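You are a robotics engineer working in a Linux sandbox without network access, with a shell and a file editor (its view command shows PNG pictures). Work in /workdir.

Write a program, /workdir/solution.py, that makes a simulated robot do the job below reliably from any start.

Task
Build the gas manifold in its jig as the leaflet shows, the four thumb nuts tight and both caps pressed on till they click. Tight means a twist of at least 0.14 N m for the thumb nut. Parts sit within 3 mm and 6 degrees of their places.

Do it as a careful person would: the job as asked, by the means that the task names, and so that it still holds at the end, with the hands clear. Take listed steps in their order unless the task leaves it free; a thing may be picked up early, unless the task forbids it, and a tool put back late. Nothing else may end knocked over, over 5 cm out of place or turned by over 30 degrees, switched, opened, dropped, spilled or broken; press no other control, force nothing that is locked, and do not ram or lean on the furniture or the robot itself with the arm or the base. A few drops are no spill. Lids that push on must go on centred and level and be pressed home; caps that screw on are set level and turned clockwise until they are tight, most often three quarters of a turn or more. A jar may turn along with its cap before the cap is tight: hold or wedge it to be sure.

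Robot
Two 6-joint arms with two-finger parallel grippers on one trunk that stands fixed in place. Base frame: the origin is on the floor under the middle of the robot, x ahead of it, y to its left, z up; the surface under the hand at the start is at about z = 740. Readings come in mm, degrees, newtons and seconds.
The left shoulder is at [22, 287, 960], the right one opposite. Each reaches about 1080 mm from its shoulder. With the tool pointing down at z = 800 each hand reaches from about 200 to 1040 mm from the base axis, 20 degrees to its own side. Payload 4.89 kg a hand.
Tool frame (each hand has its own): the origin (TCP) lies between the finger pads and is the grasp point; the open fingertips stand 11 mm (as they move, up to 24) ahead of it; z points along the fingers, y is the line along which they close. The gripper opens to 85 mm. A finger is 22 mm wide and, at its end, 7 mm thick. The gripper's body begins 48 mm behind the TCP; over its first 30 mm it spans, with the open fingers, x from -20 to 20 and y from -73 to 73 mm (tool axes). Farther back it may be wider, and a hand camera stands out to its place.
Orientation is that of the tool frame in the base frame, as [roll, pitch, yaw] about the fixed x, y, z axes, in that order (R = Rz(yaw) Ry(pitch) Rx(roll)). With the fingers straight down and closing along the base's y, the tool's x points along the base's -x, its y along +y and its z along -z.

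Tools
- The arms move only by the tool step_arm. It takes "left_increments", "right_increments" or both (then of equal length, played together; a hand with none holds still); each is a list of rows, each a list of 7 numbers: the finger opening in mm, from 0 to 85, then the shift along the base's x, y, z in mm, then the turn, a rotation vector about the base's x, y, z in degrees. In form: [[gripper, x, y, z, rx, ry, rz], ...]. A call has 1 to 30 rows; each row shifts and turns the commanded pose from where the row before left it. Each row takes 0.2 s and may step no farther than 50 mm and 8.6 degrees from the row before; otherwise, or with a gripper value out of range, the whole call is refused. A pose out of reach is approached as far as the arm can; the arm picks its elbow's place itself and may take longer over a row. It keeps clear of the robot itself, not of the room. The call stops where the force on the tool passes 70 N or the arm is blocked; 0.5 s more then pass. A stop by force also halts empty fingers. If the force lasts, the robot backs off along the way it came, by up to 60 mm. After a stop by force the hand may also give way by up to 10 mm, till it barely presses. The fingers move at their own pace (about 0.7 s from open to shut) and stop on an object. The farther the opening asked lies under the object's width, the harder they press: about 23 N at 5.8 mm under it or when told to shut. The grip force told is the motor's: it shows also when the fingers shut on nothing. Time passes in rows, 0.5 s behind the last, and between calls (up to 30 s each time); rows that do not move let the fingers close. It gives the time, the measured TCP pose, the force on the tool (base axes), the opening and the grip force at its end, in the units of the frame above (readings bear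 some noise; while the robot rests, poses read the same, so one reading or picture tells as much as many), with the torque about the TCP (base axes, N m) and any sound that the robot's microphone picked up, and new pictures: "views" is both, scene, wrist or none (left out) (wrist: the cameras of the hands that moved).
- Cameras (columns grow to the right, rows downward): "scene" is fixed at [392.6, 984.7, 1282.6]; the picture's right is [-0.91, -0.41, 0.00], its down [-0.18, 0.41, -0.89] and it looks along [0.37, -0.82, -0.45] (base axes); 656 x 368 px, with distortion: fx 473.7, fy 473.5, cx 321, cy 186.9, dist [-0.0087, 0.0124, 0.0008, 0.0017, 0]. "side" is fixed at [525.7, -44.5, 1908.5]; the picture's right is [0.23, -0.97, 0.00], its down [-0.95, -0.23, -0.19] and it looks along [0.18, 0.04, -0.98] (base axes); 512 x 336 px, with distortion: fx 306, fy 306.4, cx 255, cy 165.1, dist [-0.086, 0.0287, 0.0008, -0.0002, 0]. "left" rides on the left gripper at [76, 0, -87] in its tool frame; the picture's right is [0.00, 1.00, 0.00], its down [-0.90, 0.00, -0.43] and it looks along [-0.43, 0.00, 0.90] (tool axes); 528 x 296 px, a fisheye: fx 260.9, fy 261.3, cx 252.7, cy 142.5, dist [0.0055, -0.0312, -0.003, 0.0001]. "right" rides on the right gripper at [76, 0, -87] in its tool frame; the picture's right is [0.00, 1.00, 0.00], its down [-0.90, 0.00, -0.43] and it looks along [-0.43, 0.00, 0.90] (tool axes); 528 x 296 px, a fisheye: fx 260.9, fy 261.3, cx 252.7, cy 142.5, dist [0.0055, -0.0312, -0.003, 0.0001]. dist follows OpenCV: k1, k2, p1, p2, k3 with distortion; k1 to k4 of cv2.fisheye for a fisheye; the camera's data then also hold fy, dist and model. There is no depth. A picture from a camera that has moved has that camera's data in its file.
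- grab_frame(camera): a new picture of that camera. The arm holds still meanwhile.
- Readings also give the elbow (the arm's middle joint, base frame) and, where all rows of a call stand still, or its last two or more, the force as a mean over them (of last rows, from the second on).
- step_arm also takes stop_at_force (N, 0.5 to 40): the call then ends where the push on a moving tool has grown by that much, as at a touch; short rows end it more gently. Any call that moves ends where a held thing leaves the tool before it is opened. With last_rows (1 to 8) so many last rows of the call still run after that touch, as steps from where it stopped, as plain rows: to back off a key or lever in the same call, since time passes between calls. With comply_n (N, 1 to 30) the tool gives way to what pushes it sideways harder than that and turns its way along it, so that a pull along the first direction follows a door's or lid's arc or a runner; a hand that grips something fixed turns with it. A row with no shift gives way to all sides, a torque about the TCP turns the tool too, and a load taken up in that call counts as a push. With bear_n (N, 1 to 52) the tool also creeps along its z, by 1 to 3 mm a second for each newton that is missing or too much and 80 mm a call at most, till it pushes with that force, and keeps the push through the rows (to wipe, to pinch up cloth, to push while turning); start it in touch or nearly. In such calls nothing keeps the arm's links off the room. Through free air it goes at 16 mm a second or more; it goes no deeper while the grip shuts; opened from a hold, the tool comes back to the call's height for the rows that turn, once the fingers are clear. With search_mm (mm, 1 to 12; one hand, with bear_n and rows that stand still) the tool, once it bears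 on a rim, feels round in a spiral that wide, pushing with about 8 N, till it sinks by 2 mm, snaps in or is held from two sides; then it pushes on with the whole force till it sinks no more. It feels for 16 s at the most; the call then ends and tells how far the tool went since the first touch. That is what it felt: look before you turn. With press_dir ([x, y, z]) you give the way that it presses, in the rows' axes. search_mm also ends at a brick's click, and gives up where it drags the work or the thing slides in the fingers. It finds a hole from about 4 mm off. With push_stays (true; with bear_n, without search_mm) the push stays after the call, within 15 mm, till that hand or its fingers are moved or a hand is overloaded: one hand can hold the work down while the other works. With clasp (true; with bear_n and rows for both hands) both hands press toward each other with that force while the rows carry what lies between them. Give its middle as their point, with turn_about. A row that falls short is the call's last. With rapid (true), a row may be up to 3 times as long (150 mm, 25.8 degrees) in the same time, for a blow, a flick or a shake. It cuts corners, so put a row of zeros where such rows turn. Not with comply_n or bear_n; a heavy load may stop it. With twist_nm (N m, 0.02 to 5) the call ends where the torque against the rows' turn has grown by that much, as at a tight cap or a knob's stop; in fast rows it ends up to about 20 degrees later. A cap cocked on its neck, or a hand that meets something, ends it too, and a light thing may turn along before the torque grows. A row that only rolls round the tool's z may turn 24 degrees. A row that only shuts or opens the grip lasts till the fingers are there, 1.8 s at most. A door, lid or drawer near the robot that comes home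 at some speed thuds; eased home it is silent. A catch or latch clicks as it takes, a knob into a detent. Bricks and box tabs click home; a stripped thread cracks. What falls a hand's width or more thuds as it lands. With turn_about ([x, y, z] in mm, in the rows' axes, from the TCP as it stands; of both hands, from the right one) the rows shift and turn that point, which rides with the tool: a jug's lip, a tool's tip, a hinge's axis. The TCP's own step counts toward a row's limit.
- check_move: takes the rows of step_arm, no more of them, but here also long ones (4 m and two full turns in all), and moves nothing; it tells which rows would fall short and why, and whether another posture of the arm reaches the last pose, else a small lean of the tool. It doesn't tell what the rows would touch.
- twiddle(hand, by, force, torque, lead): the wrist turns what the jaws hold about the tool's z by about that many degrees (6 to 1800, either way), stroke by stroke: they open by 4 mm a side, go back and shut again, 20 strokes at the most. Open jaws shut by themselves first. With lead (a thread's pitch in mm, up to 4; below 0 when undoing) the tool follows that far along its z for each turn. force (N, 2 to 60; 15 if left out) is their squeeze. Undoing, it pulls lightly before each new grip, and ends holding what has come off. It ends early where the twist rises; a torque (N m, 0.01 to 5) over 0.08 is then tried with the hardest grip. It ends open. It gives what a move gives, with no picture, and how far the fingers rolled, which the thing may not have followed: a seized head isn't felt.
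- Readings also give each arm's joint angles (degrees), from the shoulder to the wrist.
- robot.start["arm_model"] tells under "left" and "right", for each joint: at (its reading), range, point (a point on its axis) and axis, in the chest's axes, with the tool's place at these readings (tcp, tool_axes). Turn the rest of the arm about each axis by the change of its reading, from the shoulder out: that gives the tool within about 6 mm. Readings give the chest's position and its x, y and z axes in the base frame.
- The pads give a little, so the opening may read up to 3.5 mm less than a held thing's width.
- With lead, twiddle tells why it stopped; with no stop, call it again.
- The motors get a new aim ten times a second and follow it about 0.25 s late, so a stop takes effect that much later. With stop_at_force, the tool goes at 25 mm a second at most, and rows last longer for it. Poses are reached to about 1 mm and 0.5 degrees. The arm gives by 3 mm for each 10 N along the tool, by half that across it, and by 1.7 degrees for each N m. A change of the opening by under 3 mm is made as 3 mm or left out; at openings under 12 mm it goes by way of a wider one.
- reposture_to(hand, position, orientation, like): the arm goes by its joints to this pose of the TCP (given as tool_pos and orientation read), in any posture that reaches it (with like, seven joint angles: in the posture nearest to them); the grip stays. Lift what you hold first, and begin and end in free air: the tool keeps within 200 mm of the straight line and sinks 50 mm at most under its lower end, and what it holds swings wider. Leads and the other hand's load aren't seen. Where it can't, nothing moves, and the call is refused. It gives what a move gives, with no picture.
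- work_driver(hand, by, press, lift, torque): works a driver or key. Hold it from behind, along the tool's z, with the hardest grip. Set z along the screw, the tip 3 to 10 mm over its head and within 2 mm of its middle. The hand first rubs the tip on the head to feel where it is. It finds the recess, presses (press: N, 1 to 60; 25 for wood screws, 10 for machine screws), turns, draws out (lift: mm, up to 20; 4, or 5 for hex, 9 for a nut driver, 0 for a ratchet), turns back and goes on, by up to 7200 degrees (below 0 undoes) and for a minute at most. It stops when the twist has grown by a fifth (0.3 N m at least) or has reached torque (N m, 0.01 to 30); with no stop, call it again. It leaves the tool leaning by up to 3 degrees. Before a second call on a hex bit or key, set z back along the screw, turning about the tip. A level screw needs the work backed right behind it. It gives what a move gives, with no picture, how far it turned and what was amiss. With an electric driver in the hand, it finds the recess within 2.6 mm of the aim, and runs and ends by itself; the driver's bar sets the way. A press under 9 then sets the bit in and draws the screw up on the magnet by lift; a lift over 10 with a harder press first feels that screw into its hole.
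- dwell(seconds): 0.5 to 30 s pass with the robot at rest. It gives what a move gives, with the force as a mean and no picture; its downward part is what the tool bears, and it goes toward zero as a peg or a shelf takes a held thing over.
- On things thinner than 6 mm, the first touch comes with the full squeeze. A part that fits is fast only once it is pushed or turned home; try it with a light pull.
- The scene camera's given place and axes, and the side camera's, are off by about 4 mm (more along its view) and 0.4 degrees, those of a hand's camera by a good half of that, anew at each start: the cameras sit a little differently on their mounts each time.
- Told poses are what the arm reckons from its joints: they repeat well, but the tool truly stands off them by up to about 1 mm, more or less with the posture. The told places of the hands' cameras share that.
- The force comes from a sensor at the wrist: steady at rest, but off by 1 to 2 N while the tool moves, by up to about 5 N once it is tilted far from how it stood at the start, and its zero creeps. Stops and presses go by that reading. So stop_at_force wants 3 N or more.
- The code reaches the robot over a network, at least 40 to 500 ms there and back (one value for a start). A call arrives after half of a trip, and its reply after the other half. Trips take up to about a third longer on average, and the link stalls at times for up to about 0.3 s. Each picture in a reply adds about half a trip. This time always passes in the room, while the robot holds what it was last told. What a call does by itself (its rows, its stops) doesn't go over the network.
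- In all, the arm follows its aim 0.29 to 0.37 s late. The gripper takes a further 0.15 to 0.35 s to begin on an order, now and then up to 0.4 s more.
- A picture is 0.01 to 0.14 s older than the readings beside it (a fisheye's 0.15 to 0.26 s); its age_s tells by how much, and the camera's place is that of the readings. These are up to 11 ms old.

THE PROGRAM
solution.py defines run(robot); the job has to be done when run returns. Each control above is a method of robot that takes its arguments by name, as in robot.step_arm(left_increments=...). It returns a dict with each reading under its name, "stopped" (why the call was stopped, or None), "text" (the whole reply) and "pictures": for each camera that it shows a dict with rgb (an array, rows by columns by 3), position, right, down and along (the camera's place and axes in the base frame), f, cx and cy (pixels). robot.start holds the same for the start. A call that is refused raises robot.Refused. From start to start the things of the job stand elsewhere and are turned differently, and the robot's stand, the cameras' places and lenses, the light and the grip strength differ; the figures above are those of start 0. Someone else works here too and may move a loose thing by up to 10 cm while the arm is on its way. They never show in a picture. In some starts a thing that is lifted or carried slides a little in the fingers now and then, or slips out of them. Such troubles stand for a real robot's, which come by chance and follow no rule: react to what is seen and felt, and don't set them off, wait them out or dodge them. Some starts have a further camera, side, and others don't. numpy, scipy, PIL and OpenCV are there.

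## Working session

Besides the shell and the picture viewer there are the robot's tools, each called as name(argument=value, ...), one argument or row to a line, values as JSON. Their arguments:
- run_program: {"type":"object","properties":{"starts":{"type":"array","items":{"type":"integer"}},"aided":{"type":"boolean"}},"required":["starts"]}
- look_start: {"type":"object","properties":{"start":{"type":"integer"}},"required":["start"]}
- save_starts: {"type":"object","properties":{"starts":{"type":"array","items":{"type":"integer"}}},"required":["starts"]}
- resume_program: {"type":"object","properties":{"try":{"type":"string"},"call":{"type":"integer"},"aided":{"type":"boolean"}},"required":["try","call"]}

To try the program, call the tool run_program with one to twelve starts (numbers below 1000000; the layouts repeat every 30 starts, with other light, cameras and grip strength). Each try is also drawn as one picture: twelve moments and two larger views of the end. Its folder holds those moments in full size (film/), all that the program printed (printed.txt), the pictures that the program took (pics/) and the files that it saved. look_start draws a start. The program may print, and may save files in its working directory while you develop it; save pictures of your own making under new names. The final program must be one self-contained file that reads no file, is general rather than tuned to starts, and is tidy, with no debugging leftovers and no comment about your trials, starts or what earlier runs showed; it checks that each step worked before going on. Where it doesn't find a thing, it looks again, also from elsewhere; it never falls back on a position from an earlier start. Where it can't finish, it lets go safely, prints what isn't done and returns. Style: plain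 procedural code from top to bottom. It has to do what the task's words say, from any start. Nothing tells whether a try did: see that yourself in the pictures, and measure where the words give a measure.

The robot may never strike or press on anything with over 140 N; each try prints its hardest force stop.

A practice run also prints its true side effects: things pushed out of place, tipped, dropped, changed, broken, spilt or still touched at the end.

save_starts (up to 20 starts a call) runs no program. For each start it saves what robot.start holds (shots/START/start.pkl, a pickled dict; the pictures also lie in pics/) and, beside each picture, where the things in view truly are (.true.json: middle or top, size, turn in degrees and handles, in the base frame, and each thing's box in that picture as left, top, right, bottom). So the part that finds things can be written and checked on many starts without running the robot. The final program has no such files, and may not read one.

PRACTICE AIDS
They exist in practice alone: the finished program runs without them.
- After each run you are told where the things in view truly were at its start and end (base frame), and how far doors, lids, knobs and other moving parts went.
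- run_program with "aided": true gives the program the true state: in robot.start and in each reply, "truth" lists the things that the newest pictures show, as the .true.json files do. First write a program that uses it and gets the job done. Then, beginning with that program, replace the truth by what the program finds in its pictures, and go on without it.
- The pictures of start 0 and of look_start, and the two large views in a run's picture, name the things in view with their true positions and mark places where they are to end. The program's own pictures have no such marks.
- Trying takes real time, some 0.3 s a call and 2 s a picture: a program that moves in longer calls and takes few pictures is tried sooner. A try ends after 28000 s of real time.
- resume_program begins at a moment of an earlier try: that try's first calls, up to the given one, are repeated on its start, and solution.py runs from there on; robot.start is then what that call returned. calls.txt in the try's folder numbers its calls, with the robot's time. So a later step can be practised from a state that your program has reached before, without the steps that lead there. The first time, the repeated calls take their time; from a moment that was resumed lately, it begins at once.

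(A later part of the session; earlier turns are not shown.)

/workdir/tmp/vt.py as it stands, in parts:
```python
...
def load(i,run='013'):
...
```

View /workdir/tmp/a.png

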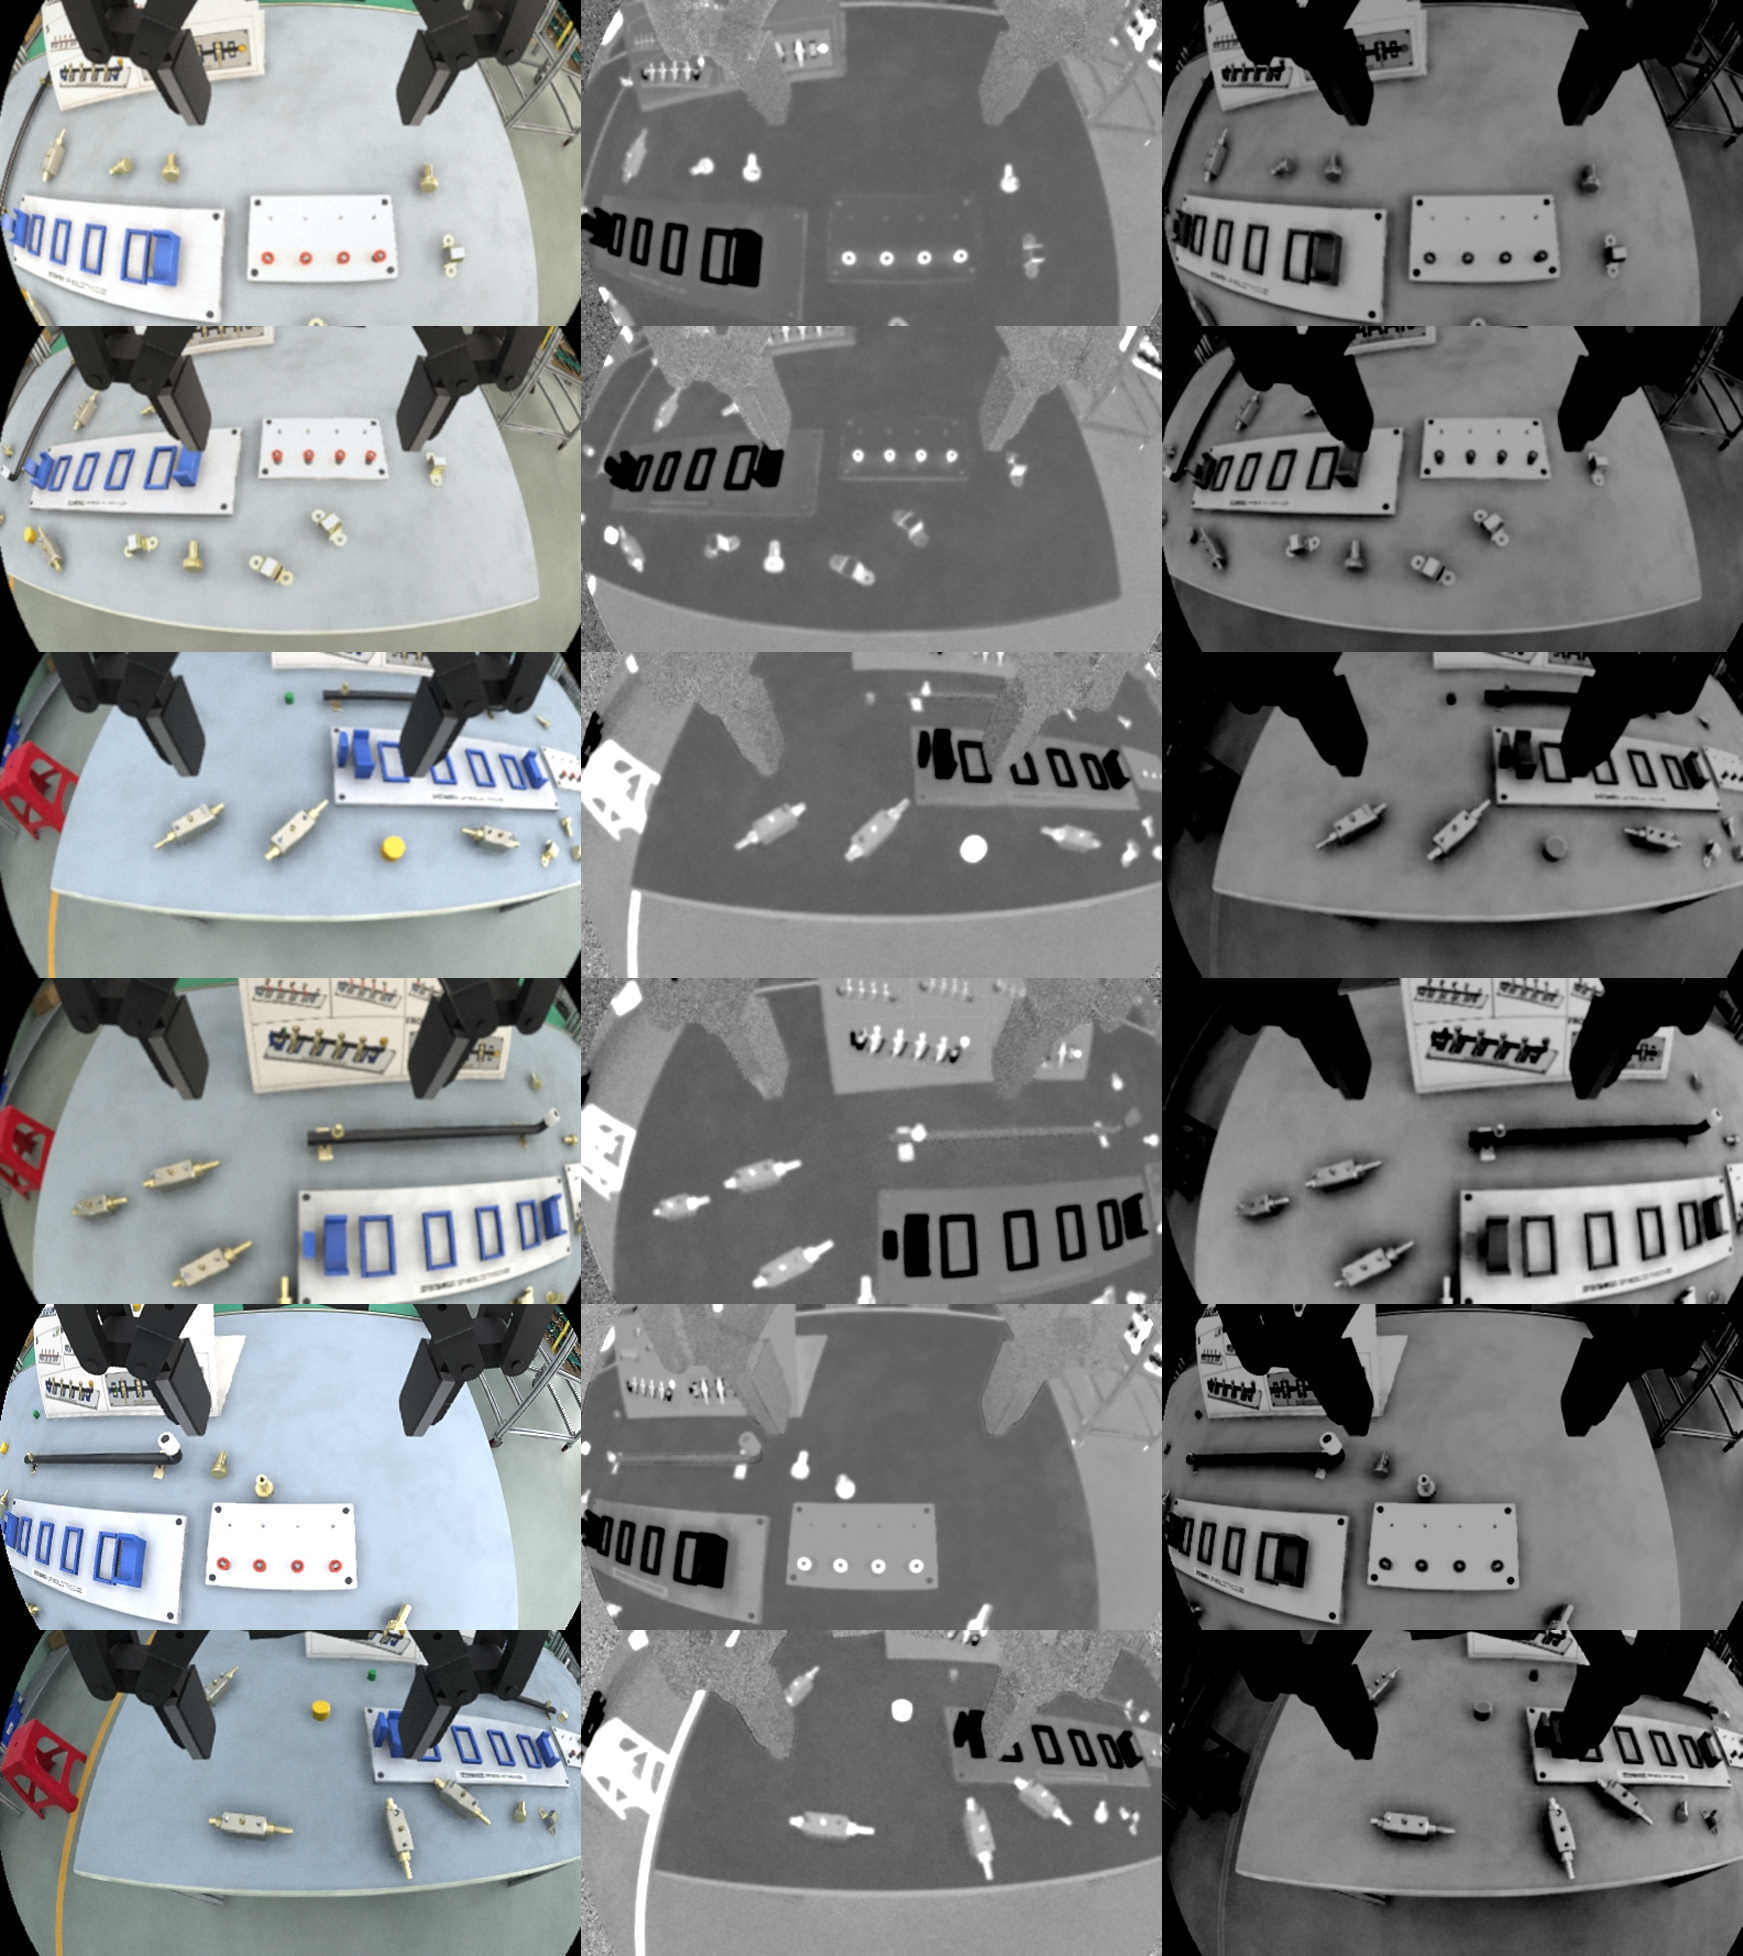

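```bash
cd /workdir/tmp && python - <<'E'
import cv2,json,numpy as np
a=cv2.imread('/workdir/shots/0/pics/000_scene.png'); b=cv2.imread('/workdir/shots/0/pics/000_side.png')
A=cv2.resize(a[40:300,0:290],None,fx=3,fy=3,interpolation=cv2.INTER_CUBIC); B=cv2.resize(b[0:260,100:390],None,fx=3,fy=3,interpolation=cv2.INTER_CUBIC)
cv2.imwrite('a.png',np.hstack([A,B]))
print(open('/workdir/shots/0/pics/000_scene.json').read())
E
```

```text
{"position": [392.6, 984.7, 1282.6], "right": [-0.9112, -0.412, 0.0], "down": [-0.1839, 0.4067, -0.8948], "along": [0.3686, -0.8154, -0.4464], "f": 473.7, "cx": 321.0, "cy": 186.9, "fy": 473.5, "dist": [-0.0087, 0.0124, 0.0008, 0.0017, 0], "model": "radial", "age_s": 0.023}
```

View /workdir/tmp/a.png

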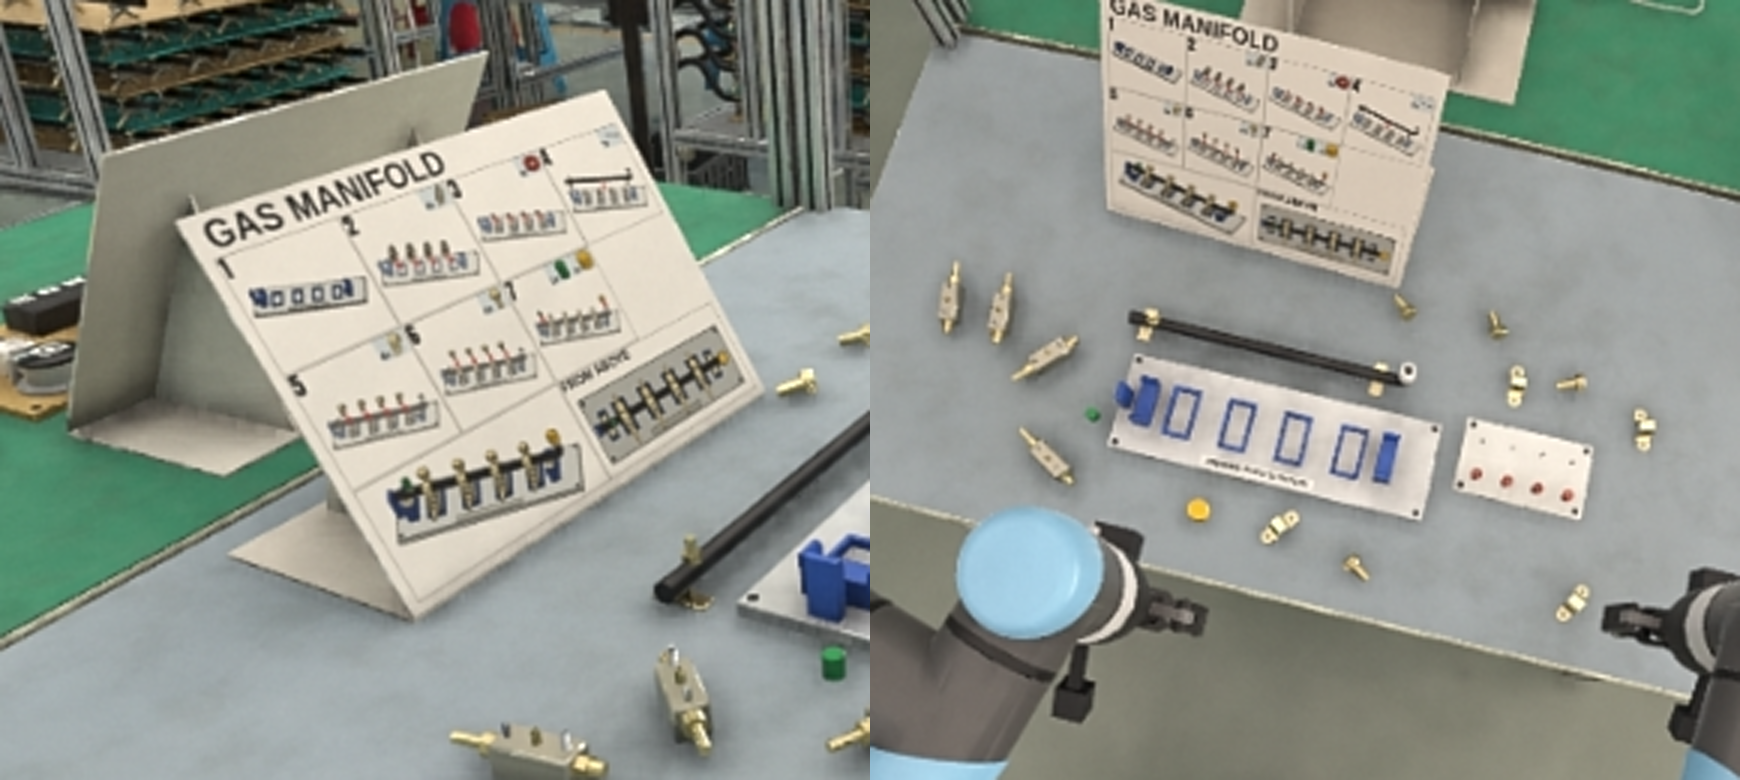

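```bash
cd /workdir/tmp && python - <<'E'
import cv2,json,numpy as np
np.set_printoptions(precision=1,suppress=True)
def ray(c,u):
    j=json.load(open(f'/workdir/shots/0/pics/000_{c}.json'))
    u=(np.array(u,float)+.5)/3-.5+((0,40) if c=='scene' else (100-290,0))
    m=cv2.undistortPoints(u.reshape(1,1,2),np.array([[j['f'],0,j['cx']],[0,j['fy'],j['cy']],[0,0,1]]),np.array(j['dist'],float)).ravel()
    d=m[0]*np.array(j['right'])+m[1]*np.array(j['down'])+j['along']; return np.array(j['position']),d/np.linalg.norm(d)
def z(c,u,h=740): o,d=ray(c,u); return o+d*(h-o[2])/d[2]
def tri(a,b):
    A=0;B=0
    for o,d in (ray('scene',a),ray('side',b)): M=np.eye(3)-np.outer(d,d); A=A+M;B=B+M@o
    return np.linalg.solve(A,B)
print('BL',z('scene',(415,619)),z('side',(1108,211)),'BR',z('scene',(764,393)),z('side',(1399,288)),'rearL',z('scene',(227,553)),'rearR',z('side',(1434,170)))
print('TR',tri((605,90),(1451,75)),'BR',tri((764,393),(1399,288)),'BL',tri((415,619),(1108,211)))
o,d=ray('scene',(176,220))
for h in (980,990,1000,1010,1020): print(h,o+d*(h-o[2])/d[2])
E
```

```text
BL [1071.7  396.7  740. ] [1064.2  413.1  740. ] BR [1049.5  -22.1  740. ] [1044.8   -7.8  740. ] rearL [1263.1  387.   740. ] rearR [1231.3  -16.7  740. ]
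TR [1190.2  -17.4 1006.4] BR [1041.    -8.2  747.6] BL [1058.6  408.5  751. ]
980 [1287.7  342.2  980. ]
990 [1258.1  363.4  990. ]
1000 [1228.5  384.7 1000. ]
1010 [1198.9  405.9 1010. ]
1020 [1169.3  427.1 1020. ]
```

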